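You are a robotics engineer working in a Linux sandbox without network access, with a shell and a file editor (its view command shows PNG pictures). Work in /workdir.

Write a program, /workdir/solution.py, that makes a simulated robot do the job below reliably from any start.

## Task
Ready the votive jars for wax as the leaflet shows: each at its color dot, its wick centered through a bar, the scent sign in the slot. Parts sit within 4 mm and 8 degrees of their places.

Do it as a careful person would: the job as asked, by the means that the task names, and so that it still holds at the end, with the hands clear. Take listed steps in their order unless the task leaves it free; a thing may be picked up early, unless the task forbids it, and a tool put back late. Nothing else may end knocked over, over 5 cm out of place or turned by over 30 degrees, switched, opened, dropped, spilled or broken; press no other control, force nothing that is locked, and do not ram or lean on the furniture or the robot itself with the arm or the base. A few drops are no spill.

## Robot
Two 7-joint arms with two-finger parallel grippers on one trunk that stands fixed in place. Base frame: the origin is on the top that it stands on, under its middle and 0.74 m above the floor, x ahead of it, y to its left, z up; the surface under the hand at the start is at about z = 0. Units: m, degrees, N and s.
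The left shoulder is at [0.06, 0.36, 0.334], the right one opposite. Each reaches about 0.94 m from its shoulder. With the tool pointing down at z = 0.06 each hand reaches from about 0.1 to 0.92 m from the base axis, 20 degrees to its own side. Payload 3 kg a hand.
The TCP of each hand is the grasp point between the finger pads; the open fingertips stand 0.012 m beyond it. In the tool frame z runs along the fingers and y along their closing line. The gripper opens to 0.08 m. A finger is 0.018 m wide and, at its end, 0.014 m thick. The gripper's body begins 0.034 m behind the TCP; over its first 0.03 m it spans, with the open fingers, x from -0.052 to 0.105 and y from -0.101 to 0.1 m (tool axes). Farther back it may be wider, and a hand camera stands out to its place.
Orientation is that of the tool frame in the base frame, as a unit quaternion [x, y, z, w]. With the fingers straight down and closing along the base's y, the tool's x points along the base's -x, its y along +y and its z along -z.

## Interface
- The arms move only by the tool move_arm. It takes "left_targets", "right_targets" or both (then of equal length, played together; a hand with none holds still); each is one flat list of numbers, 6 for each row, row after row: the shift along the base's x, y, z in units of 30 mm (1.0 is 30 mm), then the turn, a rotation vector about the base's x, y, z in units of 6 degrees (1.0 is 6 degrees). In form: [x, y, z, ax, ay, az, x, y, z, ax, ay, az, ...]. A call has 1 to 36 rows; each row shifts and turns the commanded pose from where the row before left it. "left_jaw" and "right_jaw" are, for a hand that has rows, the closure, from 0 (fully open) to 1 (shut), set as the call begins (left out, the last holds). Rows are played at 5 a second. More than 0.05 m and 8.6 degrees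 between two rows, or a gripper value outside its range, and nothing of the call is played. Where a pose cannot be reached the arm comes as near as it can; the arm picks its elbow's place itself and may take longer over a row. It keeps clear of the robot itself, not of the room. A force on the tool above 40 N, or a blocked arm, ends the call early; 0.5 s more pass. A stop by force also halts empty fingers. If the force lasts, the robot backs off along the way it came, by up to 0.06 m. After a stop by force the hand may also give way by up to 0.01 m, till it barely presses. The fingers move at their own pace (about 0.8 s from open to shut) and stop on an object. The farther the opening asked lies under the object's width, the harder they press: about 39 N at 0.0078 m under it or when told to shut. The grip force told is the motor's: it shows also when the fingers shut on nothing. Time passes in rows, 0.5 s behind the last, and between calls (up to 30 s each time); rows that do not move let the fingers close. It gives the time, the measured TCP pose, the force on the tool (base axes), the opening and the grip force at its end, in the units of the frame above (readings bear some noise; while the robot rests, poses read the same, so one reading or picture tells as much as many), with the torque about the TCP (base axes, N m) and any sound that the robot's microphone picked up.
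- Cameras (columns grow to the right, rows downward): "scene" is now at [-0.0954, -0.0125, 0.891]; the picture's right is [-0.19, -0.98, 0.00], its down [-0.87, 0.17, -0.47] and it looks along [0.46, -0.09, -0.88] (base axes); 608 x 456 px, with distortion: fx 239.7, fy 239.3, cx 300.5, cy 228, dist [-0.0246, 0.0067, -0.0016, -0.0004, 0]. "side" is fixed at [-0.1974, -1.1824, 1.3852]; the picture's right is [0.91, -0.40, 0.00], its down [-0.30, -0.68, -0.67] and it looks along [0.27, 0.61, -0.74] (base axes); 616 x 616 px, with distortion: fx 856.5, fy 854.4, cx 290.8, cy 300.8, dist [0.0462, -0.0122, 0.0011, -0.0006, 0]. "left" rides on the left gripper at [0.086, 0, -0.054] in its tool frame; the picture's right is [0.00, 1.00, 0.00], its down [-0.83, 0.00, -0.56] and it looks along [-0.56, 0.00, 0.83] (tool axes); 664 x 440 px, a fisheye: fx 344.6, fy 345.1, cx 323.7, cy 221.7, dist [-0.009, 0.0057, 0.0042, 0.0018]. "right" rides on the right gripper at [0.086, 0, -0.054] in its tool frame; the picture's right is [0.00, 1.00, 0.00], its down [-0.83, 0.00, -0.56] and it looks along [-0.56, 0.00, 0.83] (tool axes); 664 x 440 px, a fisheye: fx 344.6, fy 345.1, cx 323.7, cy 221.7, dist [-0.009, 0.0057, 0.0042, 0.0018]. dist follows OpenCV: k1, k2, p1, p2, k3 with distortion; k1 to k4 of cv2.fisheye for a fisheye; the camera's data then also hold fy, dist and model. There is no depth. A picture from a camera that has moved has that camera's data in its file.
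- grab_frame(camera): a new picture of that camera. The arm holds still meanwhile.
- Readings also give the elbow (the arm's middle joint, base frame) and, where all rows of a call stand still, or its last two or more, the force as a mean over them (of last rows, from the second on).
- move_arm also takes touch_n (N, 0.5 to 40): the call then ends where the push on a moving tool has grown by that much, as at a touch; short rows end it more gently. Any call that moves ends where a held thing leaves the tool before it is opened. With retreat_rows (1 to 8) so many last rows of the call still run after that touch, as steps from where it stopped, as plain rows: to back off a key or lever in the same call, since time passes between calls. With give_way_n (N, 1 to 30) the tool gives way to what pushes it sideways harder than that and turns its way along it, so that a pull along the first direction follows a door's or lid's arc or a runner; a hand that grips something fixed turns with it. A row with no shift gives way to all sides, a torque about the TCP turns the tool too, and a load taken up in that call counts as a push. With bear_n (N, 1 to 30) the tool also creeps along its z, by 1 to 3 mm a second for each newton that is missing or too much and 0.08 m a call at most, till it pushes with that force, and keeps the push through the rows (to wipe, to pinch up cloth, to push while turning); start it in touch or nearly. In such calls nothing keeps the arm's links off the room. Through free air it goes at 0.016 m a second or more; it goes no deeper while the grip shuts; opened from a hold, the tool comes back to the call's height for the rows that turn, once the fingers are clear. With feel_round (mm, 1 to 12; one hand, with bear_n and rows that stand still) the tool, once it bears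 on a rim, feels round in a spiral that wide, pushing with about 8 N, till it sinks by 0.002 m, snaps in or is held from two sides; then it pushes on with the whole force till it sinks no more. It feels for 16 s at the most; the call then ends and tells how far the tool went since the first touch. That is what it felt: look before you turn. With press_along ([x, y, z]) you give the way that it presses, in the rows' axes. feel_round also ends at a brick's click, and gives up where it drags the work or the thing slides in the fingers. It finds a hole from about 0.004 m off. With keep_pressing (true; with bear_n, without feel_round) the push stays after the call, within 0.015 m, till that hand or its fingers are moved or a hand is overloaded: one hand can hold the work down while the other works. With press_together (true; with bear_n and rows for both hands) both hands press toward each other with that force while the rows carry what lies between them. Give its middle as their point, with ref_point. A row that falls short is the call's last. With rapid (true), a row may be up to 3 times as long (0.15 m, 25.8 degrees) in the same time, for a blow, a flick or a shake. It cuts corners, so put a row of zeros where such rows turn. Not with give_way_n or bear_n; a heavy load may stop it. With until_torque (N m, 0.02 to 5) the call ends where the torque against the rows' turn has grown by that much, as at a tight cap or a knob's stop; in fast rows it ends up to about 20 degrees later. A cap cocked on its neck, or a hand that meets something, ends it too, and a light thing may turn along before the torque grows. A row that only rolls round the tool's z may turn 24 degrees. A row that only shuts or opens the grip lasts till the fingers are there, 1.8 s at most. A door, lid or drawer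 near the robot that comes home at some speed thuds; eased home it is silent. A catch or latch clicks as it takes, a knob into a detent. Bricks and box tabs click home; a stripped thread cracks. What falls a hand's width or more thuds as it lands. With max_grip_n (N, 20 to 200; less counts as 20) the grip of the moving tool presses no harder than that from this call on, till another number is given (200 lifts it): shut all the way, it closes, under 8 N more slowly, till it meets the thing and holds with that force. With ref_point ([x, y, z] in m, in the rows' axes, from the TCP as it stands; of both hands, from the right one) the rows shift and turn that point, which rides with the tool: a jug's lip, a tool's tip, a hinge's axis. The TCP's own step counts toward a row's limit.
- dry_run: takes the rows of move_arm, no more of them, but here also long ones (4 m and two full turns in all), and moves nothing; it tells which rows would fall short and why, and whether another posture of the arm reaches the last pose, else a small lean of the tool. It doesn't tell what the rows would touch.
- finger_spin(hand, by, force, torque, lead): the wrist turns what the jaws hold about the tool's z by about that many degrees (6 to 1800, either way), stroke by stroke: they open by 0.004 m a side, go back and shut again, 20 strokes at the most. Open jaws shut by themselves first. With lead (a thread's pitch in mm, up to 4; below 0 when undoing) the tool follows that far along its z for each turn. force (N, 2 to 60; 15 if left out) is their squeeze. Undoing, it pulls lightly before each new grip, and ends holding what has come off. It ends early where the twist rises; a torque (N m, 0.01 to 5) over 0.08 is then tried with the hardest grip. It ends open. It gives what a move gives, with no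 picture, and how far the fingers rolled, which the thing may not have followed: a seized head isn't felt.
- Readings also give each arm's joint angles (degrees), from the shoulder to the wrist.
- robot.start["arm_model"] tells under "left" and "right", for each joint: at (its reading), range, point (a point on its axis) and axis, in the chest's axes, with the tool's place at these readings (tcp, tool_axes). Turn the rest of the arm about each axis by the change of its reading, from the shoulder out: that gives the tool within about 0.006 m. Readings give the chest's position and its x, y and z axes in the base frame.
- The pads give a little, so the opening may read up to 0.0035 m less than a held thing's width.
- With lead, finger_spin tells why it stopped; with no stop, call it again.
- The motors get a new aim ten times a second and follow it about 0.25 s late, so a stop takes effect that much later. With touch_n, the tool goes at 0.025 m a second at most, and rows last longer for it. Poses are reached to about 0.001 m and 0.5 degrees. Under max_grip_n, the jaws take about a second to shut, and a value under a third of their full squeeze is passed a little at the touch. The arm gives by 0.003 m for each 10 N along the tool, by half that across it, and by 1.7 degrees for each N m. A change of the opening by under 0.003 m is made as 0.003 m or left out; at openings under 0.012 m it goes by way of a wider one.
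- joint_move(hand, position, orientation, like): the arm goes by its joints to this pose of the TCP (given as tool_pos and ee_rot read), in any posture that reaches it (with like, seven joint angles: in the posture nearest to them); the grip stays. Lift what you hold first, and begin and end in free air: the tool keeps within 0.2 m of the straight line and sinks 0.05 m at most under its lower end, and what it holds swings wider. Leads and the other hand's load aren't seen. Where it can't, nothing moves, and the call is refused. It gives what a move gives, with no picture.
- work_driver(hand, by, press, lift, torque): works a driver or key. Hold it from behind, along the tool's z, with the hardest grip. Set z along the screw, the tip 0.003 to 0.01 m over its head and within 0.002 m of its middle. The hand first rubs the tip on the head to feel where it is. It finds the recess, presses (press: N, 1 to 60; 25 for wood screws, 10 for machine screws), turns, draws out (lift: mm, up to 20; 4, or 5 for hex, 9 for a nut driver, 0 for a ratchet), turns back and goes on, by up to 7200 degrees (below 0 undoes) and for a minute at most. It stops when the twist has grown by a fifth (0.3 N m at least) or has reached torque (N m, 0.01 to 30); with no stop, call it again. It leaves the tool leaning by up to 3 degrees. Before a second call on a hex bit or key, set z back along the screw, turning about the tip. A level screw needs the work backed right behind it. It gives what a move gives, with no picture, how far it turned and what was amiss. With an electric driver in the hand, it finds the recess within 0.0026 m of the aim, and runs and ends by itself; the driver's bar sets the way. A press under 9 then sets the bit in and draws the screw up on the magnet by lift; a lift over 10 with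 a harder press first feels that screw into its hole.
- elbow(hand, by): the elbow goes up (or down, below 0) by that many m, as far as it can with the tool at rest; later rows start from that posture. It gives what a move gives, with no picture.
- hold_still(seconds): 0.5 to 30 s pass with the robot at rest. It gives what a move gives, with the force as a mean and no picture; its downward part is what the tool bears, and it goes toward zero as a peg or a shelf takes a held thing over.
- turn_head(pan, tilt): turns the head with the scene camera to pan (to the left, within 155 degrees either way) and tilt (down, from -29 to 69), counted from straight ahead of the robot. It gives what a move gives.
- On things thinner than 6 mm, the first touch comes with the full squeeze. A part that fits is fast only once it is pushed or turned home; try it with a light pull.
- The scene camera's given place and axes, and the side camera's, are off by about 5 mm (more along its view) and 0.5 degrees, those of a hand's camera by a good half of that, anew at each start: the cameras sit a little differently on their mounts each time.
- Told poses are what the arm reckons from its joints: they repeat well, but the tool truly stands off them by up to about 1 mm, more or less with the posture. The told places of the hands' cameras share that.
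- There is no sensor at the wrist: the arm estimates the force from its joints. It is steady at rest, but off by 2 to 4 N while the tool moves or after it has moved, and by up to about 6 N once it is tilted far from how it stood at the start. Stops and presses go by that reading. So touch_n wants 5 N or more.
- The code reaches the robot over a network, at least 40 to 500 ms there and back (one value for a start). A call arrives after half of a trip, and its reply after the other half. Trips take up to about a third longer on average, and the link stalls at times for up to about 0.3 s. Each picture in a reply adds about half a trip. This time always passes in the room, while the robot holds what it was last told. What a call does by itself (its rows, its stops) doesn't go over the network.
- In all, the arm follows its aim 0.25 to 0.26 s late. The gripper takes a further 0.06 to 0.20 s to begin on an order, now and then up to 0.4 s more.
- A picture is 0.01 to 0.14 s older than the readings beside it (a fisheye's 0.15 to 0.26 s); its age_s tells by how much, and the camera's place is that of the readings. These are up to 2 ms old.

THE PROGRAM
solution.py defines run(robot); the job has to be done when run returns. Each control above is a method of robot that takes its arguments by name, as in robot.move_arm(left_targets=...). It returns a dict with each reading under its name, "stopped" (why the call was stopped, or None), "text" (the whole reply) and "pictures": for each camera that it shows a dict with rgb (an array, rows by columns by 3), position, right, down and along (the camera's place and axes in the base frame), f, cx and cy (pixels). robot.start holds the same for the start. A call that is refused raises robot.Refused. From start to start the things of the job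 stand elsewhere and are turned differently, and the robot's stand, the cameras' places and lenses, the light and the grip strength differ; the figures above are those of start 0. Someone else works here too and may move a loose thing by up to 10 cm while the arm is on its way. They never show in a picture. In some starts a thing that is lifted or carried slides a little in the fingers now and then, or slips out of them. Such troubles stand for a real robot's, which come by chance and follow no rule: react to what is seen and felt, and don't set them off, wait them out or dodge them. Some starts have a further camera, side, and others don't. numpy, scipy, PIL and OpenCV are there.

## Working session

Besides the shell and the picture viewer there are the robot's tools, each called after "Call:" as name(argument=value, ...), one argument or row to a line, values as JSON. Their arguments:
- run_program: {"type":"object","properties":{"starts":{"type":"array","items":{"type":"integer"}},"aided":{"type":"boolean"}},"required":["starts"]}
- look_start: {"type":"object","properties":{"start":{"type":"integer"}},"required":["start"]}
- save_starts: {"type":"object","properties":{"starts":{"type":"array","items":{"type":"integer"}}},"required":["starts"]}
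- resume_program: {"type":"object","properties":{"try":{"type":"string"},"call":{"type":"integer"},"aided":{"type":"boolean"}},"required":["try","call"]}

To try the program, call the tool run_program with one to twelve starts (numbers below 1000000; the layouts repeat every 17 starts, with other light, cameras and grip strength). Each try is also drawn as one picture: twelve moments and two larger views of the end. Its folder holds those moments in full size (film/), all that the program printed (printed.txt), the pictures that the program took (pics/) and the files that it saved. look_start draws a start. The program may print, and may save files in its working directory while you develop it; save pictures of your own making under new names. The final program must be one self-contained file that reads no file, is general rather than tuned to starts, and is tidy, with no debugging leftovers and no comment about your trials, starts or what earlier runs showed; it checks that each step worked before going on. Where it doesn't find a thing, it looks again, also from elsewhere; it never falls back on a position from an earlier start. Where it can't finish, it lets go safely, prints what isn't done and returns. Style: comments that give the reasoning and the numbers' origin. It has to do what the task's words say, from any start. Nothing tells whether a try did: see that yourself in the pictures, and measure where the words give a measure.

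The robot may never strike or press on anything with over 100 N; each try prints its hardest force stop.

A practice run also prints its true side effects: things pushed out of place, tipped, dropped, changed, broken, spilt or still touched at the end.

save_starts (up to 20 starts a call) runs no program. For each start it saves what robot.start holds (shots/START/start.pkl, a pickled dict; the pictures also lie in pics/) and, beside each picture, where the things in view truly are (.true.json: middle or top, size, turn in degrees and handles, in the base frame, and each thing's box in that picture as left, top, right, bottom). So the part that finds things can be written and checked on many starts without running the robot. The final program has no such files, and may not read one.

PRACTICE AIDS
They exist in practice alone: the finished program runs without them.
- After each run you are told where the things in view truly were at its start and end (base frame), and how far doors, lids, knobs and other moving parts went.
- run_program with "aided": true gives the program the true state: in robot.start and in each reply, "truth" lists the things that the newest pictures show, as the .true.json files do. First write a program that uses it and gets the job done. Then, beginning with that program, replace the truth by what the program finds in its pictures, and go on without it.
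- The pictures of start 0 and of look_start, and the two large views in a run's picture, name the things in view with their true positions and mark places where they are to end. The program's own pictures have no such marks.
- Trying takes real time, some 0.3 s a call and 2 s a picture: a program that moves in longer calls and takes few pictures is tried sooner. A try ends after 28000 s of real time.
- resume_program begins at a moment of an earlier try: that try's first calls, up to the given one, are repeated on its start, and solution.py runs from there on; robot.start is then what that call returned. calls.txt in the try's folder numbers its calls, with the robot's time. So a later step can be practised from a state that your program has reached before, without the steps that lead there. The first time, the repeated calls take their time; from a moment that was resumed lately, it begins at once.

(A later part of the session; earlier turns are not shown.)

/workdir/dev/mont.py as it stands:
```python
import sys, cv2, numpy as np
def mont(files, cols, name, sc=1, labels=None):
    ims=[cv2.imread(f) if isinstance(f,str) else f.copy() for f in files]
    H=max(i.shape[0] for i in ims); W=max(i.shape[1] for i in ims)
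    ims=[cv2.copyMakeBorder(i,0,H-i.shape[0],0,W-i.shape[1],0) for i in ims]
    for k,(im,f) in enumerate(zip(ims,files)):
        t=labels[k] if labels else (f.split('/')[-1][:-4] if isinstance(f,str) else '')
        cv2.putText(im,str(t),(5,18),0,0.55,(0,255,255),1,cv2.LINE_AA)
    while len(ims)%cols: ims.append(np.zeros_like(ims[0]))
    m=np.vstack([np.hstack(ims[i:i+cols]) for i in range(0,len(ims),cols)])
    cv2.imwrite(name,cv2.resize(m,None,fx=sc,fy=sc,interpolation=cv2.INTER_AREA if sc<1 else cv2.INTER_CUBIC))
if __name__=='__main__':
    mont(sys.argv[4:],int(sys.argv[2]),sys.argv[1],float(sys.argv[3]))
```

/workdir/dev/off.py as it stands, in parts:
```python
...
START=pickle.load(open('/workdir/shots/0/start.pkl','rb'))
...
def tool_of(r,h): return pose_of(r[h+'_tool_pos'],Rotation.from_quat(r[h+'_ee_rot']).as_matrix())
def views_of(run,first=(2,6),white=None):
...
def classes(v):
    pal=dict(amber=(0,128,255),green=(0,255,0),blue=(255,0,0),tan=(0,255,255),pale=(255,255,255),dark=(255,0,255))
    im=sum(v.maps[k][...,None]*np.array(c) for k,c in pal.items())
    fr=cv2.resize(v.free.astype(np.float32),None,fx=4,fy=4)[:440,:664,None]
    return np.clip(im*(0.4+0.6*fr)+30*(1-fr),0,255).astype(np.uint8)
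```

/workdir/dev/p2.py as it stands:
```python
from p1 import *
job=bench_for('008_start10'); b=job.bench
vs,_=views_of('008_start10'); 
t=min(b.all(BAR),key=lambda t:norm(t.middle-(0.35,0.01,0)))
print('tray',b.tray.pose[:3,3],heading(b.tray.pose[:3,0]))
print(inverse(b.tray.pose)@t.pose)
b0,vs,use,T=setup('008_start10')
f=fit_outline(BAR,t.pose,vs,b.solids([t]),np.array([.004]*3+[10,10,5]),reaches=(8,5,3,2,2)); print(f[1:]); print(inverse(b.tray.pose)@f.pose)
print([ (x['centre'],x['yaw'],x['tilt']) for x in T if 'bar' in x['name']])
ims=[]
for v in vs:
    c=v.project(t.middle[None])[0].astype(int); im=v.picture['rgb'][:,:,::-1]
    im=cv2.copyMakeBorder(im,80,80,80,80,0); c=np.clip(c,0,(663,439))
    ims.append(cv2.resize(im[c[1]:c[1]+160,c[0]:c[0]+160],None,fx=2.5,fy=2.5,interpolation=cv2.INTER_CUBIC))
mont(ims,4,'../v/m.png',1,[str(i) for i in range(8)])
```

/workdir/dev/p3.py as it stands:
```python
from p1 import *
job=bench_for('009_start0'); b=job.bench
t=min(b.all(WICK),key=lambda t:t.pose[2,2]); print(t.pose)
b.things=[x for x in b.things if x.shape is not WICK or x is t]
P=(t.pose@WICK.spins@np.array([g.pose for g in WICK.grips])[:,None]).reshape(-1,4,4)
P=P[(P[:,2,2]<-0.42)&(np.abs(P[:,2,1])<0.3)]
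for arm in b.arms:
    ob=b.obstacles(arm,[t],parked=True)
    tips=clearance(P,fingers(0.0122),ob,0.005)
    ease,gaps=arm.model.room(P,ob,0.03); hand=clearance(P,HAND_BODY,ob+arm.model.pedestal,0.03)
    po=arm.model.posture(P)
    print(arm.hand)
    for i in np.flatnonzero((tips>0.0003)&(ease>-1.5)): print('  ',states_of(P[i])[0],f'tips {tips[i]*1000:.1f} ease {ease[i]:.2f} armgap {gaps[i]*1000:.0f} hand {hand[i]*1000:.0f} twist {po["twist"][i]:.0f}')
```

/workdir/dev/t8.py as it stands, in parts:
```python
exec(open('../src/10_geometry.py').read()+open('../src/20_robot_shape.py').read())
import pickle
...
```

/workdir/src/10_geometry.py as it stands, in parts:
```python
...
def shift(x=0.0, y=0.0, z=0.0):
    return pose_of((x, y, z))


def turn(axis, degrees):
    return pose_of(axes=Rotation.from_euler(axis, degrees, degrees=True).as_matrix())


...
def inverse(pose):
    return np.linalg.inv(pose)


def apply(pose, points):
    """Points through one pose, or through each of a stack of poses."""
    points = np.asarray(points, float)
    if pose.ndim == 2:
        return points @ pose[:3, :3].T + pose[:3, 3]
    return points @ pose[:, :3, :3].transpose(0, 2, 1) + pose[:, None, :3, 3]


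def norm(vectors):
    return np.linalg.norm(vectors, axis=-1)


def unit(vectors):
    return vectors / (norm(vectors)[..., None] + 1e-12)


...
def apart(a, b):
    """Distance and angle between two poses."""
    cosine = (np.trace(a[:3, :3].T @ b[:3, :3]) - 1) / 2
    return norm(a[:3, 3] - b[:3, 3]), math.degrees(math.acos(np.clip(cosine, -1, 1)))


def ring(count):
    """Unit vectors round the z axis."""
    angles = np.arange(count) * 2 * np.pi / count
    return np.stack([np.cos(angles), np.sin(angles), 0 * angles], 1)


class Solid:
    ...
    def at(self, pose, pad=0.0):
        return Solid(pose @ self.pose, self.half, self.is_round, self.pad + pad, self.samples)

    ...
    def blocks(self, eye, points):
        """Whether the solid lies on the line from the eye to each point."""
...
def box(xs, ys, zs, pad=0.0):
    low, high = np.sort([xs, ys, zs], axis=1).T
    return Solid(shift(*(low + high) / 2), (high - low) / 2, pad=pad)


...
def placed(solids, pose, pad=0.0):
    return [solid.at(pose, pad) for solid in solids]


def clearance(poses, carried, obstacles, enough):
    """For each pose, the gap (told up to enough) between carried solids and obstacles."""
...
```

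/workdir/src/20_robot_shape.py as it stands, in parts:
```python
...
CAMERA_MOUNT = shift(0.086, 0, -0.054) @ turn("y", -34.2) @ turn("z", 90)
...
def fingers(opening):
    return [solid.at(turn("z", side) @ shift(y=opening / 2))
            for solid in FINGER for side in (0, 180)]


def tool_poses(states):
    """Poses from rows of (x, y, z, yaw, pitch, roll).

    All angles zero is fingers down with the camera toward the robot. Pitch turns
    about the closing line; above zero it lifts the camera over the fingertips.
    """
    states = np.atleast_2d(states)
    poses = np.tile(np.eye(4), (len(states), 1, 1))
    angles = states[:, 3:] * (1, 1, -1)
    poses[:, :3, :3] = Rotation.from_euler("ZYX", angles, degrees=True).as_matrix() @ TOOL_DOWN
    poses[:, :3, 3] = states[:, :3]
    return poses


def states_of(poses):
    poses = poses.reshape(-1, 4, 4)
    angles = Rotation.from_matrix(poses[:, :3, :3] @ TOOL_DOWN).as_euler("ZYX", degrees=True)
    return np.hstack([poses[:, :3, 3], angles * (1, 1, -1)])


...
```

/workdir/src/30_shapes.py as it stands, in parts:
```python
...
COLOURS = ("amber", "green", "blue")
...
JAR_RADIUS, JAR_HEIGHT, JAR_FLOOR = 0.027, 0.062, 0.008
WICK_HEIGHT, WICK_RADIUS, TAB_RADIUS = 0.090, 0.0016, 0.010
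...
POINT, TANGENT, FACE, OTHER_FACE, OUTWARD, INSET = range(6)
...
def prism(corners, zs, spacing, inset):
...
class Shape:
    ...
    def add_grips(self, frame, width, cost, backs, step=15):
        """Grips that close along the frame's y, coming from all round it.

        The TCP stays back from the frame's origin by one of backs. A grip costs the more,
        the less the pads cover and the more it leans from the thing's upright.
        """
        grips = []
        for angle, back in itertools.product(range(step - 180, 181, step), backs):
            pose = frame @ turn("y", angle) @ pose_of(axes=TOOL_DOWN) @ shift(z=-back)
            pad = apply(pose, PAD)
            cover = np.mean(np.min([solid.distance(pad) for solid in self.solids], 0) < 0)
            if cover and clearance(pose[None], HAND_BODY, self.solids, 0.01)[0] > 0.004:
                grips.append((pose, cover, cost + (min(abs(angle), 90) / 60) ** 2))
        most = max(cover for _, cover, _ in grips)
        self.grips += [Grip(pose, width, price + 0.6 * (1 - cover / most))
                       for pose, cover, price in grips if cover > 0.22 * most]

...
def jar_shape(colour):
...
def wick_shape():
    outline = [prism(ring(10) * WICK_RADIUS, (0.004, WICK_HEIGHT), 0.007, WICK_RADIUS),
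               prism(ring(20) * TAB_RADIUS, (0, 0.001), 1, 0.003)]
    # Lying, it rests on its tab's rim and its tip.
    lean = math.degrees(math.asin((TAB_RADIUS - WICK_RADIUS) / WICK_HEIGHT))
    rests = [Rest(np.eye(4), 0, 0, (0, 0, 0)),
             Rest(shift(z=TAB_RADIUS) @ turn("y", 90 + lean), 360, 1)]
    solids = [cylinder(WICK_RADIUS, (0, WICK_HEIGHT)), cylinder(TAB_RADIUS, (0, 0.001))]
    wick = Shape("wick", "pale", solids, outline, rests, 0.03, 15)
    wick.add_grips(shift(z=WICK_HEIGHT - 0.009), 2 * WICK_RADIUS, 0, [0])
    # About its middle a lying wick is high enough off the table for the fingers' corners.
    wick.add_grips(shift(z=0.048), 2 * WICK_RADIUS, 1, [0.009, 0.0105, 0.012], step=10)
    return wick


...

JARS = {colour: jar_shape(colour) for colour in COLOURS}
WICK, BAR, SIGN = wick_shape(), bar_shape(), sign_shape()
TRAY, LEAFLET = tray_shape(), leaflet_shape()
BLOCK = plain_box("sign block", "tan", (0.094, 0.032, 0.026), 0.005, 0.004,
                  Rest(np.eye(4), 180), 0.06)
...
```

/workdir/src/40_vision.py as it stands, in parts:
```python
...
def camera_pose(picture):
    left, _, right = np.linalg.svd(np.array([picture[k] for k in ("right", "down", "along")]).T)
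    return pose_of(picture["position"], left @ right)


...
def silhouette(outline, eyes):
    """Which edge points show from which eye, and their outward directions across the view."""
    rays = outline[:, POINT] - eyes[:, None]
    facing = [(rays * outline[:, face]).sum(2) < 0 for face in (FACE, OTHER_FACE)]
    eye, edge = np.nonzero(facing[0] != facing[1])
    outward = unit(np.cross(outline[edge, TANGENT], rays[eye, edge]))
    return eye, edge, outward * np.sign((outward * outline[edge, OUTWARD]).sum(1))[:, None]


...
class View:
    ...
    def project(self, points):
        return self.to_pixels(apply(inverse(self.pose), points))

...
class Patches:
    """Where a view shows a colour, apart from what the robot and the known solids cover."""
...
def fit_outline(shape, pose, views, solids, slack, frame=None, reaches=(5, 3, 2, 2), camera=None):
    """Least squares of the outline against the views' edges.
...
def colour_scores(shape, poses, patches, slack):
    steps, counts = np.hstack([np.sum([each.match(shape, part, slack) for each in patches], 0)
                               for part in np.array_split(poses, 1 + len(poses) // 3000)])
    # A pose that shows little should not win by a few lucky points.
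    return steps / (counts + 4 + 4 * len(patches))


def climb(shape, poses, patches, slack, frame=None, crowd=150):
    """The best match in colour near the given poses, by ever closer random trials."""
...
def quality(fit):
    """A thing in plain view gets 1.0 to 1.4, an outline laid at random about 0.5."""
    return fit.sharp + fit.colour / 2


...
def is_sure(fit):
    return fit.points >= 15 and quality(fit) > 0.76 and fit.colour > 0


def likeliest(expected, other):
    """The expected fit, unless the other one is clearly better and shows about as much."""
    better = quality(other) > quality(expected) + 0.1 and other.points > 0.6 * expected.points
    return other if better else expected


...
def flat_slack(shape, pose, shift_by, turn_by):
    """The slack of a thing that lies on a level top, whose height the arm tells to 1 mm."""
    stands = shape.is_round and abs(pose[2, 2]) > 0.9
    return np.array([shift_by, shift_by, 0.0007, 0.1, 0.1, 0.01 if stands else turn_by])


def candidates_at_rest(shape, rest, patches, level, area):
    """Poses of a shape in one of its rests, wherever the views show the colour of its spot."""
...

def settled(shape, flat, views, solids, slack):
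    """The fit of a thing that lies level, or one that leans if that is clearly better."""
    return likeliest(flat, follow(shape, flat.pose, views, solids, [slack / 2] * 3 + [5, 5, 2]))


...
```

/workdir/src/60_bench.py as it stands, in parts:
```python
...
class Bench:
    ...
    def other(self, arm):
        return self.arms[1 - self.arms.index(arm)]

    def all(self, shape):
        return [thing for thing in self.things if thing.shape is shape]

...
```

```bash
cd /workdir/dev; cat > h1.py <<'E'
# true centre of whatever is near the TCP, in the tool frame, picture by picture
from off import *
for run in sys.argv[1:]:
    L=pickle.load(open(f'/workdir/runs/{run}/log.pkl','rb')); print(run); last=None
    for i,(tag,h,p,r) in enumerate(L):
        mount=inverse(tool_of(START,h))@camera_pose(START['pictures'][h])
        T=tool_of(r,h)
        if r[h+'_grasp_force']<8 and r[h+'_opening']>0.001: 
            if r[h+'_opening']>0.011: pre=[(t['name'],apply(inverse(T),np.array(t['centre']))) for t in r['truth']]
            last=None; continue
        c=[(norm(np.array(t['centre'])-T[:3,3]),t) for t in r['truth'] if 'block' not in t['name']]
        if not c or r[h+'_opening']<0.001: continue
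        d,t=min(c,key=lambda x:x[0])
        if d>0.07: continue
        q=apply(inverse(T),np.array(t['centre']))*1000
        if last is None: last=min((x[1] for x in pre if x[0]==t['name']),key=norm,default=q/1000)*1000
        dq=q-last; last=q
        if norm(dq[[0,2]])>1.3 or t['tilt']>1: print(f"  p{i} {t['name']:16s} moved in hand {np.round(dq,1)} = base {np.round(T[:3,:3]@dq,1)} tilt {t['tilt']} F{r[h+'_grasp_force']}")
E
python3 h1.py 011_start2 012_start3 012_start4; sed -n 73,99p ../runs/012_start3/notes.txt | cut -c1-170;  sed -n 43,54p ../runs/012_start4/notes.txt | cut -c1-170
```

```text
011_start2
  p44 tabbed wick      moved in hand [ 1.3 -0.1 -1.4] = base [-0.8 -0.3  1.7] tilt 0 F25.6
  p60 wick bar         moved in hand [ 1.  -0.6  0.8] = base [-1.3 -0.6 -0.2] tilt 1 F18.5
  p65 scent sign       moved in hand [ 0.  -0.9  0.4] = base [ 0.9 -0.1 -0.4] tilt 4 F25.1
012_start3
  p43 tabbed wick      moved in hand [-0.3 -0.5  0.6] = base [-0.6  0.5 -0.3] tilt 2 F19.7
  p47 tabbed wick      moved in hand [-3.   0.8 -1.2] = base [ 2.2 -2.1  1.3] tilt 1 F21.4
  p68 scent sign       moved in hand [ 0.7 -0.3 -0.1] = base [ 0.3 -0.6  0.2] tilt 3 F36.4
  p69 scent sign       moved in hand [ 2.1  0.5 -2.2] = base [-0.6 -1.6  2.6] tilt 1 F36.2
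  p70 scent sign       moved in hand [ 1.5 -0.  -1.8] = base [-0.  -1.2  2. ] tilt 1 F36.0
  p82 scent sign       moved in hand [107.4  94.3 543.4] = base [-393.    93.3 -390.5] tilt 22 F36.2
  p83 scent sign       moved in hand [-2.9  0.3  1.9] = base [ 2.4  0.3 -2.5] tilt 4 F35.7
  p84 scent sign       moved in hand [ 0.6 -0.2  0.6] = base [-0.8 -0.2 -0.1] tilt 26 F35.8
  p88 scent sign       moved in hand [-0.7  0.1  0.8] = base [ 0.1  0.1 -1.1] tilt 16 F36.2
  p89 scent sign       moved in hand [-0.4 -0.3  0. ] = base [ 0.4 -0.3 -0.1] tilt 6 F36.2
  p90 scent sign       moved in hand [-0.1 -0.1 -0.3] = base [ 0.3 -0.1  0.1] tilt 24 F36.1
012_start4
[186 p38 281s cpu68] plan wick 0.88 left [ 0.2086 -0.3  0.0803 -165.0534 -30.0119 -0.0798] -> [ 0.3491 -0.1193 0.018 ]
[193 p39 294s cpu68] refit wick err[-1.8 -0.3 -0.9] t0/0 s0.87c0.40n54 
[197 p40 300s cpu69] refit wick err[-2.1 -0.8 -0.8] t0/0 s0.76c0.18n54 
[199 p40 304s cpu69] held [ 1. 0. -0.3 -0. -0.5 0. ] 0.0033
[202 p41 306s cpu69] load wick err[-3.1 0.1 -3.2] t1/0 s0.64c0.11n45 s0.72c0.19n43 SLID [-0.3 0.2 2.1 -0.5 -1.1 0.3] 0.0033
[206 p42 311s cpu69] load wick err[-0.8 0.2 1.5] t3/1 s0.61c0.27n44 s0.87c0.29n45 SLID [-1.9 0.6 -3.9 0.3 3.1 -0.2] 0.0033
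[210 p43 314s cpu69] load wick err[-0.4 0.1 2.1] t0/2 s0.78c0.28n45 s0.77c0.46n47 [ 0. 0.1 0. 0.1 0. -0.1] 0.0033
[210 p43 314s cpu69] tray s0.97c0.83n40 [ 0.3 -0.2 0.3]
[211 p43 315s cpu69] entry [-1.3 -1.8 59.6]
[212 p43 316s cpu69] entry [-0.1 -0.4 56.8]
[213 p43 321s cpu69] down [ 0.4 -0.6 1.6] None [-0.1, 0.5, 5.8]
[214 p43 322s cpu69] down [ 0.3 -0.8 1.5] stopped in row 3 (left hand): the force on the too [0.7, -0.2, 1.9]
[219 p44 327s cpu70] refit wick err[4.6 0.4 0.8] t0/0 s0.79c0.06n34 
[219 p44 327s cpu71] plan wick 0.19 left [ 0.3536 -0.1186 0.0998 -59.9571 0.008 -0.0132] -> [ 0.3491 -0.1193 0.018 ]
[224 p45 334s cpu71] refit wick err[ 3.8 -4.7 1.1] t0/0 s0.76c0.17n34 
[224 p45 334s cpu71] refit sign err[0.8 0.2 0.1] y-0.5 t0/0 s1.00c0.99n42 
[224 p45 334s cpu71] refit bar err[0.1 1.3 0.6] y0.2 t0/0 s0.97c0.56n70 
[228 p46 339s cpu71] refit wick err[ 2.9 -3.2 1.3] t1/0 s0.68c0.09n34 s0.82c0.08n34
[230 p46 343s cpu71] held [ 0.3 -0. -0.5 0. -0.2 -0. ] 0.003
[233 p47 347s cpu71] load wick err[-0.3 1.7 3.1] t1/1 s0.44c0.28n45 s0.77c0.34n47 SLID [ 3. 0.2 -2. -0.4 1.7 -0. ] 0.003
[237 p48 350s cpu72] load wick err[-0. 1.4 3.2] t0/1 s0.74c0.34n47 s0.74c0.34n47 [-0. 0.1 -0.1 0.1 0.1 -0. ] 0.003
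[237 p48 350s cpu72] tray s1.00c0.98n104 [ 0.2 0.1 -0. ]
[238 p48 351s cpu72] entry [-0.2 -1.3 59.9]
[239 p48 352s cpu72] entry [ 0.8 0.2 56.9]
[240 p48 356s cpu72] down [ 1. -0.5 3.3] None [0.7, 0.7, 9.1]
[241 p48 358s cpu72] down [ 0.8 -0.7 2.6] stopped in row 4 (left hand): the force on the too [0.4, 0.5, -0.8]
[246 p49 363s cpu72] refit wick err[-0.1 1.7 -0. ] t0/0 s0.90c0.12n29 
[137 p28 215s cpu52] plan wick 0.33 right [ 0.3302 -0.3975 0.0813 -15.0424 29.9264 0.0585] -> [0.3495 0.0808 0.018 ]
[142 p29 224s cpu52] refit wick err[-0.5 -0.2 0.3] t0/0 s1.00c0.61n53 
[142 p29 224s cpu52] refit bar err[0.2 0.9 1.2] y0.0 t0/0 s1.00c1.00n70 
[142 p29 224s cpu52] refit bar err[0.1 0.3 1.3] y-0.4 t0/0 s1.00c0.90n70 
[142 p29 224s cpu52] refit wick err[-15.9 -33.5 -46.4] t105/0 s0.32c0.25n53 
[150 p31 232s cpu52] refit bar err[ 0.6 -0.6 1.4] y-0.0 t9/0 s0.83c0.97n94 s0.95c0.98n94
[150 p31 232s cpu53] refit bar err[ 0.2 -0.3 1.4] y-0.1 t0/0 s1.00c0.88n117 
[150 p31 232s cpu53] refit wick err[-0.1 -0.1 -0.6] t0/0 s0.99c0.72n106 
[150 p31 232s cpu53] refit wick err[-0.3 -1.1 0.3] t0/0 s0.93c0.80n107 
[150 p31 232s cpu58] plan wick 0.33 right [ 0.3307 -0.398 0.0813 -15.0606 29.8893 0.095 ] -> [0.3495 0.0808 0.018 ]
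[155 p32 243s cpu58] refit wick err[-0.3 -0.4 0.3] t0/0 s0.96c0.62n53 
[155 p32 243s cpu58] refit bar err[0.3 0.7 1.6] y-0.0 t2/0 s0.87c0.98n70 s1.00c1.00n70
```

```bash
cd /workdir/dev; cat > w1.py <<'E'
# crops round the truth of a named thing: run name size ids...
from s2 import *
run,name,size=sys.argv[1],sys.argv[2],int(sys.argv[3]); vs,cams=views_of(run,first=(0,7)); ims=[]
for i in map(int,sys.argv[4:]):
    v=vs[i]; T=tool_of(v.r,v.hand)
    t=min((t for t in v.r['truth'] if name in t['name']),key=lambda t:norm(np.array(t['centre'])-T[:3,3]))
    c=np.clip(v.project(np.array(t['centre'])[None])[0].astype(int),0,(663,439))
    for im in (v.picture['rgb'][:,:,::-1],classes(v)):
        im=cv2.copyMakeBorder(im,size,size,size,size,0)[c[1]:c[1]+2*size,c[0]+size//2:c[0]+size//2+size]
        ims.append(cv2.resize(im,(200,400),interpolation=cv2.INTER_CUBIC))
mont(ims,8,'../v/m.png',1,[str(i) for i in sys.argv[4:] for _ in (0,1)])
E
python3 w1.py 012_start3 tabbed 110 39 40 41 42 44 45 46 47
```

```text
(no output)
```

View /workdir/v/m.png

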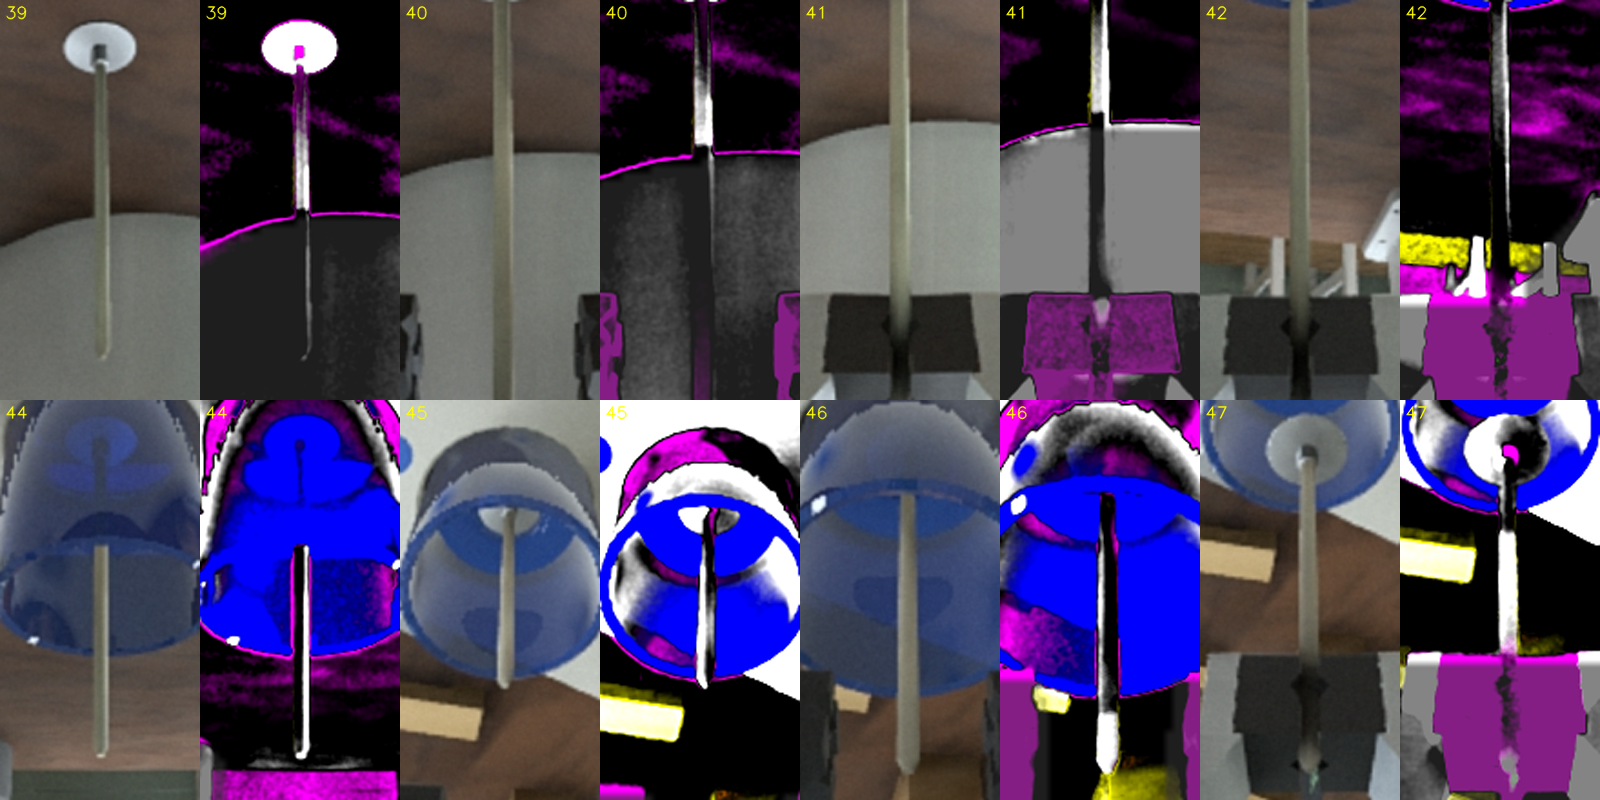

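```bash
cd /workdir/dev; python3 p3.py 2>&1 | tail -40; python3 p2.py 2>&1 | tail -14
```

```text
   [  0.201  -0.403   0.018 161.615 -25.358  -0.111] tips 2.8 ease -1.01 armgap 25 hand 9 twist -129
   [  0.198  -0.402   0.015 161.635 -15.358  -0.104] tips 1.4 ease -0.57 armgap -12 hand 26 twist -126
   [  0.199  -0.403   0.017 161.635 -15.358  -0.104] tips 2.8 ease -0.57 armgap -12 hand 27 twist -126
   [  0.199  -0.403   0.018 161.635 -15.358  -0.104] tips 4.3 ease -0.57 armgap -12 hand 27 twist -126
   [  0.197  -0.402   0.016 161.653  -5.359  -0.101] tips 2.8 ease -0.18 armgap -43 hand 15 twist -122
   [  0.197  -0.402   0.017 161.653  -5.359  -0.101] tips 4.3 ease -0.18 armgap -43 hand 15 twist -122
   [  0.198  -0.399   0.018 161.653  -5.359 -15.101] tips 0.6 ease 0.65 armgap -24 hand 16 twist -135
   [  0.197  -0.402   0.019 161.653  -5.359  -0.101] tips 5.0 ease -0.17 armgap -43 hand 16 twist -122
   [  0.196  -0.405   0.018 161.653  -5.359  14.899] tips 0.7 ease -1.18 armgap -53 hand 16 twist -118
   [  0.196  -0.401   0.016 161.67    4.641  -0.101] tips 2.9 ease 0.15 armgap -55 hand 3 twist -114
   [  0.195  -0.401   0.017 161.67    4.641  -0.101] tips 4.4 ease 0.16 armgap -55 hand 3 twist -114
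   [  0.196  -0.398   0.018 164.253   4.298 -15.077] tips 0.8 ease 0.57 armgap -23 hand 6 twist -122
   [  0.195  -0.401   0.019 161.67    4.641  -0.101] tips 5.0 ease 0.17 armgap -55 hand 3 twist -114
   [  0.194  -0.404   0.018 159.087   4.307  14.876] tips 0.9 ease -0.81 armgap -89 hand 6 twist -115
   [  0.194  -0.401   0.015 161.688  14.641  -0.104] tips 1.5 ease 0.40 armgap -47 hand -39 twist -103
   [  0.194  -0.401   0.017 161.688  14.641  -0.104] tips 2.9 ease 0.41 armgap -47 hand -40 twist -103
   [  0.193  -0.401   0.018 161.688  14.641  -0.104] tips 4.4 ease 0.42 armgap -47 hand -40 twist -103
   [  0.192  -0.4     0.016 161.708  24.641  -0.11 ] tips 1.5 ease 0.56 armgap -31 hand -18 twist -90
   [  0.191  -0.4     0.018 161.708  24.641  -0.11 ] tips 2.9 ease 0.57 armgap -31 hand -18 twist -90
   [  0.19   -0.4     0.017 161.732  34.641  -0.122] tips 1.5 ease 0.63 armgap -27 hand -11 twist -76
   [  0.188  -0.399   0.015 161.761  44.641  -0.141] tips 0.3 ease 0.63 armgap -45 hand -22 twist -64
right
   [  0.194  -0.404   0.018 -20.913  -4.307 -14.876] tips 0.9 ease -0.65 armgap 8 hand -12 twist 125
   [  0.196  -0.398   0.018 -15.747  -4.298  15.077] tips 0.8 ease -0.71 armgap 11 hand -12 twist -125
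   [  0.196  -0.405   0.018 -18.347   5.359 -14.899] tips 0.7 ease -0.67 armgap -0 hand -22 twist 95
   [  0.198  -0.399   0.018 -18.347   5.359  15.101] tips 0.6 ease -0.68 armgap -1 hand -22 twist -95
   [  0.198  -0.402   0.015 -18.365  15.358   0.104] tips 1.4 ease -0.73 armgap -10 hand -12 twist 52
   [  0.199  -0.403   0.017 -18.365  15.358   0.104] tips 2.8 ease -1.04 armgap -19 hand -11 twist 41
   [  0.199  -0.403   0.018 -18.365  15.358   0.104] tips 4.3 ease -1.07 armgap -19 hand -11 twist 40
   [  0.201  -0.403   0.016 -18.385  25.358   0.111] tips 1.4 ease -1.00 armgap 26 hand 4 twist 0
   [  0.201  -0.403   0.018 -18.385  25.358   0.111] tips 2.8 ease -1.01 armgap 27 hand 5 twist 0
   [  0.203  -0.404   0.016 -18.409  35.358   0.123] tips 1.4 ease -0.23 armgap 30 hand 18 twist -0
   [  0.203  -0.404   0.016 161.591 -35.358  -0.123] tips 1.4 ease -0.40 armgap 30 hand -12 twist 180
   [  0.198  -0.402   0.015 161.635 -15.358  -0.104] tips 1.4 ease -0.82 armgap -10 hand 28 twist -128
   [  0.199  -0.403   0.017 161.635 -15.358  -0.104] tips 2.8 ease -1.27 armgap -19 hand 29 twist -139
   [  0.199  -0.403   0.018 161.635 -15.358  -0.104] tips 4.3 ease -1.31 armgap -19 hand 30 twist -140
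   [  0.198  -0.399   0.018 161.653  -5.359 -15.101] tips 0.6 ease -0.68 armgap -1 hand 21 twist 85
   [  0.196  -0.405   0.018 161.653  -5.359  14.899] tips 0.7 ease -0.67 armgap -0 hand 21 twist -85
   [  0.196  -0.398   0.018 164.253   4.298 -15.077] tips 0.8 ease -0.65 armgap 11 hand 11 twist 55
   [  0.194  -0.404   0.018 159.087   4.307  14.876] tips 0.9 ease -0.65 armgap 8 hand 11 twist -55
tray [0.348 0.18  0.   ] -0.14121343300469602
[[-0.974 -0.058 -0.22   0.007]
 [-0.228  0.246  0.942 -0.181]
 [ 0.     0.967 -0.253  0.013]
 [ 0.     0.     0.     1.   ]]
(np.float64(0.6537785588752196), np.float32(0.56548214), 569)
[[-0.974 -0.066 -0.218  0.007]
 [-0.228  0.3    0.926 -0.181]
 [ 0.004  0.952 -0.307  0.014]
 [ 0.     0.     0.     1.   ]]
[([0.354, 0.008, 0.009], 13.0, 11), ([0.326, -0.054, 0.007], -19.0, 0), ([0.444, -0.214, 0.007], 19.0, 0)]
```

View /workdir/v/m.png

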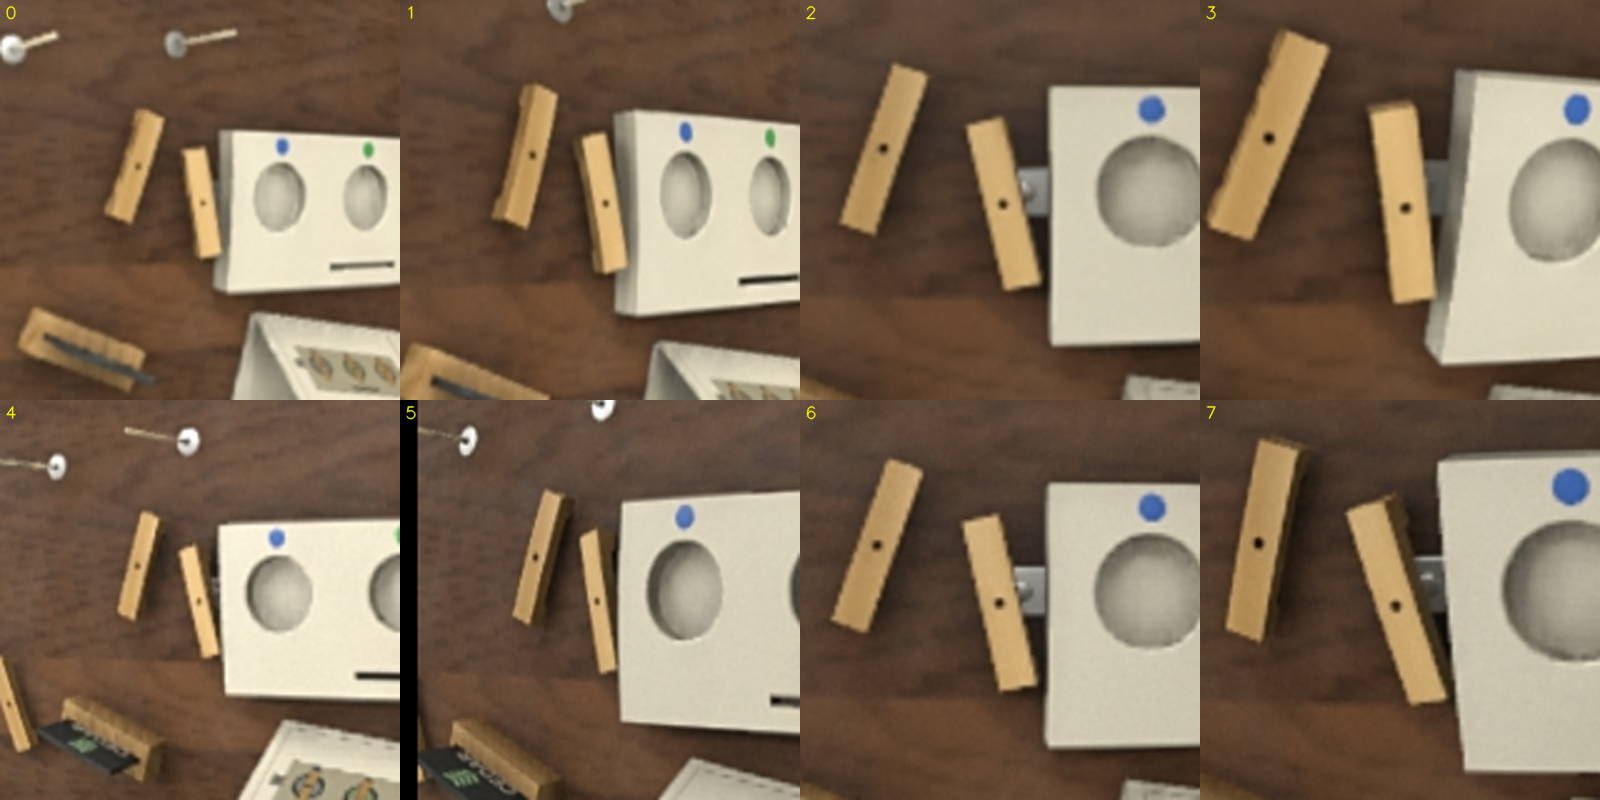

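```bash
cd /workdir/dev; python3 p3.py 2>&1 | head -5; python3 - <<'E'
import json,glob,numpy as np
for s in range(17):
    T={}
    for f in glob.glob(f'/workdir/shots/{s}/pics/*.true.json'):
        d=json.load(open(f)); d=d if isinstance(d,list) else d.get('things',d)
        for t in d: T[(t['name'],tuple(t.get('centre') or t.get('middle') or t.get('top')))]=t
    print(s,' '.join(f"{k[0].split()[0][:3] if 'bar' not in k[0] else 'bar'}({k[1][0]:.2f},{k[1][1]:.2f}){'' if t.get('tilt',0)<3 else '!'+str(t['tilt'])}" for k,t in sorted(T.items()) if 'block' not in k[0]))
E
```

```text
[[-0.089  0.315  0.945  0.151]
 [ 0.028  0.949 -0.313 -0.387]
 [-0.996 -0.002 -0.093  0.011]
 [ 0.     0.     0.     1.   ]]
left
0 amb(0.44,0.10) blu(0.24,0.13) gre(0.49,0.25) lea(0.64,0.00) sce(0.70,-0.62) sce(0.55,-0.32) tab(0.20,-0.40)!96 tab(0.21,-0.28) tab(0.32,-0.40) bar(0.39,-0.34) bar(0.44,-0.51) bar(0.47,-0.43)
1 amb(0.17,-0.03) blu(0.11,0.15) gre(0.52,0.10) lea(0.65,-0.22) sce(0.70,-0.72) sce(0.46,-0.49) soy(0.69,0.28) tab(0.18,-0.39) tab(0.22,-0.46) tab(0.38,-0.52) bar(0.32,-0.46) bar(0.48,-0.38) bar(0.56,-0.51)
2 amb(0.19,-0.05) blu(0.22,0.28) gre(0.31,0.15) lea(0.64,-0.03) sce(0.70,-0.62) sce(0.51,-0.40) soy(0.69,0.38) tab(0.26,-0.28) tab(0.30,-0.40) tab(0.34,-0.51) bar(0.38,-0.41) bar(0.39,-0.34) bar(0.41,-0.53)
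3 amb(0.20,0.23) blu(0.44,0.33) gre(0.54,0.24) lea(0.62,-0.11) sce(0.70,-0.52) sce(0.46,-0.29) soy(0.69,0.48) tab(0.21,-0.30) tab(0.26,-0.23) tab(0.27,-0.17) bar(0.35,-0.23) bar(0.35,-0.31) bar(0.47,-0.41)
4 amb(0.23,0.16) blu(0.26,0.29) gre(0.44,0.28) lea(0.59,0.00) sce(0.70,-0.52) sce(0.46,-0.29) tab(0.17,-0.23) tab(0.23,-0.25) tab(0.33,-0.40) bar(0.33,-0.35) bar(0.35,-0.25) bar(0.55,-0.39)
5 amb(0.29,0.23) blu(0.10,0.24) gre(0.43,0.22) lea(0.59,-0.09) sce(0.70,-0.52) sce(0.45,-0.32) tab(0.12,-0.24) tab(0.19,-0.18) tab(0.25,-0.25) bar(0.34,-0.28) bar(0.34,-0.38) bar(0.37,-0.23)
6 amb(0.36,0.30) blu(0.36,0.40) gre(0.53,0.39) lea(0.61,0.11) sce(0.70,-0.42) sce(0.46,-0.13) soy(0.69,0.58) tab(0.18,-0.17) tab(0.26,-0.09) tab(0.31,-0.28) bar(0.34,-0.12) bar(0.36,-0.17) bar(0.42,-0.27)
7 amb(0.41,0.29) blu(0.24,0.27) gre(0.39,0.38) lea(0.62,0.21) sce(0.70,-0.42) sce(0.50,-0.21) tab(0.14,-0.19) tab(0.26,-0.14) tab(0.31,-0.26) bar(0.33,-0.19) bar(0.40,-0.30) bar(0.56,-0.08)
8 amb(0.18,0.20) blu(0.28,0.40) gre(0.42,0.37) lea(0.62,0.01) sce(0.70,-0.42) sce(0.45,-0.22) soy(0.69,0.58) tab(0.17,-0.03) tab(0.19,-0.28) tab(0.28,-0.19) bar(0.35,-0.21) bar(0.37,-0.14) bar(0.42,-0.39)
9 amb(0.20,0.07) blu(0.06,0.19) gre(0.35,0.21) lea(0.62,0.04) sce(0.70,-0.52) sce(0.53,-0.25) tab(0.23,-0.27) tab(0.30,-0.24) tab(0.37,-0.23) bar(0.25,-0.14) bar(0.32,-0.34) bar(0.43,-0.43)
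10 amb(0.24,0.40) blu(0.20,0.58) gre(0.39,0.57) lea(0.57,0.26) sce(0.47,-0.10) soy(0.69,0.68) tab(0.13,0.01) tab(0.23,-0.01) tab(0.24,-0.15) bar(0.33,-0.05) bar(0.35,0.01)!11 bar(0.44,-0.21)
11 amb(0.26,0.14) blu(0.10,0.21) gre(0.30,0.30) lea(0.55,-0.04) sce(0.65,-0.57) sce(0.44,-0.38) tab(0.24,-0.26) tab(0.24,-0.34) tab(0.31,-0.41) bar(0.17,-0.18) bar(0.26,-0.50) bar(0.33,-0.33)
12 amb(0.28,0.53) blu(0.17,0.52) gre(0.38,0.55) lea(0.59,0.31) sce(0.70,-0.22) sce(0.54,0.02) tab(0.14,0.06) tab(0.16,-0.06) tab(0.22,0.07) bar(0.33,0.07) bar(0.35,-0.03) bar(0.46,-0.06)
13 amb(0.21,0.15) blu(0.32,0.38) gre(0.44,0.22) lea(0.61,0.01) sce(0.70,-0.47) sce(0.46,-0.19) soy(0.69,0.53) tab(0.12,-0.06) tab(0.24,-0.20) tab(0.27,-0.36) bar(0.39,-0.20) bar(0.41,-0.32) bar(0.45,-0.39)
14 amb(0.25,0.19) blu(0.09,0.20) gre(0.45,0.10) lea(0.61,0.06) sce(0.65,-0.52) sce(0.51,-0.25) tab(0.13,-0.14) tab(0.22,-0.36) tab(0.32,-0.35) bar(0.28,-0.29) bar(0.30,-0.20) bar(0.40,-0.34)
15 amb(0.28,0.23) blu(0.29,0.38) gre(0.44,0.23) lea(0.64,-0.02) sce(0.70,-0.52) sce(0.51,-0.30) soy(0.69,0.48) tab(0.19,-0.20) tab(0.30,-0.27) tab(0.33,-0.35) bar(0.30,-0.44) bar(0.40,-0.33) bar(0.48,-0.12)
16 amb(0.23,0.10) blu(0.13,0.19) gre(0.32,0.31) lea(0.59,0.08) sce(0.70,-0.57) sce(0.55,-0.21) tab(0.14,-0.21) tab(0.17,-0.28) tab(0.37,-0.32) bar(0.34,-0.49) bar(0.40,-0.40) bar(0.46,-0.30)
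```

```bash
cd /workdir; cp -r src src_v1; python3 - <<'E'
import re
def sub(path, old, new, count=1):
    s=open(path).read(); assert old in s, (path, old[:60]); open(path,'w').write(s.replace(old,new,count))
V='src/40_vision.py'; S='src/30_shapes.py'
sub(V,'''    eye, edge = np.nonzero(facing[0] != facing[1])
''','''    # An edge that runs toward the eye crowds all its points into a few pixels.
    crosswise = np.abs((unit(rays) * outline[:, TANGENT]).sum(2)) < 0.95
    eye, edge = np.nonzero((facing[0] != facing[1]) & crosswise)
''')
sub(V,'''    return fit.points >= 15 and quality(fit) > 0.76 and fit.colour > 0
''','''    """Before the cream tray, glass and wicks make hardly any step of colour."""
    return fit.points >= 15 and max(quality(fit), fit.sharp) > 0.76
''')
s=open(V).read(); i=s.index('def settled(')
s=s[:i]+'''def settled(shape, flat, views, solids):
    """The level fit, unless it is poor, the thing touches another, and a leaning fit is better."""
    if flat.sharp > 0.8 or clearance(flat.pose[None], shape.solids, solids, 0.01)[0] > 0.006:
        return flat
    about, fits = shift(*apply(flat.pose, shape.middle)), []
    for tilt in [np.eye(4)] + [shift(z=0.002) @ turn(axis, angle)
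                               for axis in "xy" for angle in (-10, 10)]:
        fits.append(fit_outline(shape, about @ tilt @ inverse(about) @ flat.pose, views, solids,
                                np.array([0.003] * 3 + [6, 6, 3]), reaches=(8, 5, 3, 2)))
    return likeliest(flat, max(fits, key=quality))


def best_fit_near(shape, poses, rests, scores, patches, solids):
    """Tries each way of lying among the poses, the usual one first, and each end for end."""
    views, fits = [each.view for each in patches], []
    reach = max(0.004, shape.spot_size / 15)
    for index in range(len(shape.rests)):
        own = np.where(rests == index, scores, -1)
        best = [poses[i] for i in np.argsort(-own)[:12] if own[i] > 0.6 * scores.max()]
        trials = []
        for pose in best[:1] + [pose for pose in best if apart(pose, best[0])[1] > 60][:1]:
            slack = flat_slack(shape, pose, reach, 8)
            trials.append(fit_outline(shape, climb(shape, pose[None], patches, slack, crowd=60),
                                      views, solids, slack))
        if trials:
            fit = max(trials, key=evidence)
            may_lean = shape.grips and quality(fit) > 0.6
            fits.append(settled(shape, fit, views, solids) if may_lean else fit)
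    return functools.reduce(likeliest, fits)


def search(shape, views, solids, count=1, level=0.0, area=within_table):
    """Up to count fits of a shape at rest on a level top, apart from the known solids."""
    spots = [Patches(view, shape.spot_colour, solids) for view in views]
    groups = [candidates_at_rest(shape, rest, spots, level, area) for rest in shape.rests]
    rests = np.repeat(np.arange(len(groups)), [len(group) for group in groups])
    poses, plain, doubtful, scores = np.concatenate(groups), [], [], None
    for _ in range(count + 3):
        if scores is None and len(poses):
            patches = [Patches(view, shape.colour, solids) for view in views]
            scores = colour_scores(shape, poses, patches, max(0.004, shape.spot_size / 20))
            poses, rests, scores = (values[scores > 0.2] for values in (poses, rests, scores))
        if not len(poses):
            break
        # Poses that overlap the best one are rivals for the same patch of colour.
        frames = poses @ shape.solids[0].pose
        best = frames[scores.argmax()]
        near = clearance(poses, shape.solids[:1], placed(shape.solids[:1], poses[scores.argmax()]),
                         0.02) < 0.012
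        keep = ~near | (norm((frames - best)[:, :3, 3]) > 0.02)
        fit = best_fit_near(shape, poses[near], rests[near], scores[near], patches, solids)
        poses, rests, scores = poses[keep], rests[keep], scores[keep]
        if quality(fit) > 1:
            # What it covers is spoken for, so the other poses are scored anew.
            plain.append(fit)
            solids, scores = solids + placed(shape.solids, fit.pose), None
        elif is_sure(fit) and fit.colour > 0.1:
            doubtful.append(fit)
    # A doubtful fit counts only if it has a place and a colour of its own.
    found = sorted(plain, key=evidence, reverse=True)
    for fit in sorted(doubtful, key=evidence, reverse=True):
        patches = [Patches(view, shape.colour, solids) for view in views]
        if colour_scores(shape, fit.pose[None], patches, 0.002)[0] > 0.2 and all(
                clearance(fit.pose[None], shape.solids, placed(shape.solids, other.pose), 0.01)[0]
                > -0.001 for other in found):
            found.append(fit)
            solids = solids + placed(shape.solids, fit.pose)
    return found[:count]
'''
open(V,'w').write(s)

sub(S,'''        The TCP stays back from the frame's origin by one of backs. A grip costs the more,
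        the less the pads cover and the more it leans from the thing's upright.
        """''','''        The TCP stays back from the frame's origin by one of backs. A grip costs the more, the
        less the pads cover, the more it leans from the upright, and the less the camera sees.
        """''')
sub(S,'''                grips.append((pose, cover, cost + (min(abs(angle), 90) / 60) ** 2))
''','''                shown = share_in_view(apply(inverse(pose), self.outline[::4, POINT]), width)
                grips.append((pose, cover, cost + (min(abs(angle), 90) / 60) ** 2
                              + 3 * max(0, 0.5 - shown)))
''')
sub(S,'''prism(ring(10) * WICK_RADIUS, (0.004, WICK_HEIGHT), 0.007, WICK_RADIUS)''','''prism(ring(10) * WICK_RADIUS, (0.004, WICK_HEIGHT), 0.005, WICK_RADIUS)''')
sub(S,'''    # About its middle a lying wick is high enough off the table for the fingers' corners.
    wick.add_grips(shift(z=0.048), 2 * WICK_RADIUS, 1, [0.009, 0.0105, 0.012], step=10)
''','''    # A lying wick is 3 to 8 mm off the table, so only the fingers' very ends get round it.
    for z, cost in ((0.048, 1), (0.024, 1.5), (0.068, 1.5)):
        wick.add_grips(shift(z=z), 2 * WICK_RADIUS, cost, np.arange(0.009, 0.016, 0.0015), step=10)
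''')
sub(S,'''JARS = {colour: jar_shape(colour) for colour in COLOURS}
''','''JARS = {colour: jar_shape(colour) for colour in COLOURS}
JAR_WALL = [box((0.024, JAR_RADIUS), (-0.008, 0.008), (0, JAR_HEIGHT)).at(turn("z", angle))
            for angle in range(0, 360, 30)]
''')
R='src/20_robot_shape.py'
sub(R,'''def tool_poses(states):''','''def share_in_view(points, opening):
    """The share of these points (tool frame) that the hand's camera sees past the fingers."""
    local = apply(inverse(CAMERA_MOUNT), points)
    # The picture reaches 36 degrees above and below the camera's axis.
    shown = np.abs(local[:, 1]) < 0.72 * local[:, 2]
    for solid in fingers(opening):
        shown &= ~solid.blocks(CAMERA_MOUNT[:3, 3], points)
    return shown.mean()


def tool_poses(states):''')
E
cd dev; python3 - <<'E'
from off import *
print(inverse(tool_of(START,'left'))@camera_pose(START['pictures']['left'])); print(CAMERA_MOUNT)
for sh in (WICK,BAR,SIGN,JARS['amber']): print(sh.name,len(sh.grips))
for g in WICK.grips[:14]: print(states_of(g.pose)[0],round(g.cost,2))
E
```

```text
[[-0.001 -0.827 -0.562  0.086]
 [ 1.    -0.001  0.001 -0.001]
 [-0.001 -0.562  0.827 -0.054]
 [ 0.     0.     0.     1.   ]]
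[[ 0.    -0.827 -0.562  0.086]
 [ 1.     0.     0.     0.   ]
 [ 0.    -0.562  0.827 -0.054]
 [ 0.     0.     0.     1.   ]]
wick 353
bar 509
sign 302
amber jar 26
[   0.       0.       0.081  180.     -75.    -180.   ] 2.38
[  0.      0.      0.081   0.    -90.     -0.   ] 2.41
[  0.      0.      0.081   0.    -75.     -0.   ] 1.69
[  0.      0.      0.081   0.    -60.     -0.   ] 1.08
[  0.      0.      0.081   0.    -45.     -0.   ] 0.56
[  0.      0.      0.081   0.    -30.     -0.   ] 0.3
[  0.      0.      0.081   0.    -15.     -0.   ] 0.19
[ 0.     0.     0.081  0.     0.    -0.   ] 0.16
[ 0.     0.     0.081  0.    15.    -0.   ] 0.19
[ 0.     0.     0.081  0.    30.    -0.   ] 0.3
[ 0.     0.     0.081  0.    45.    -0.   ] 0.56
[ 0.     0.     0.081  0.    60.    -0.   ] 1.08
[ 0.     0.     0.081  0.    75.    -0.   ] 1.69
[ 0.     0.     0.081  0.    90.    -0.   ] 2.41<sys>:0: UserWarning: Gimbal lock detected. Setting third angle to zero since it is not possible to uniquely determine all angles.
```

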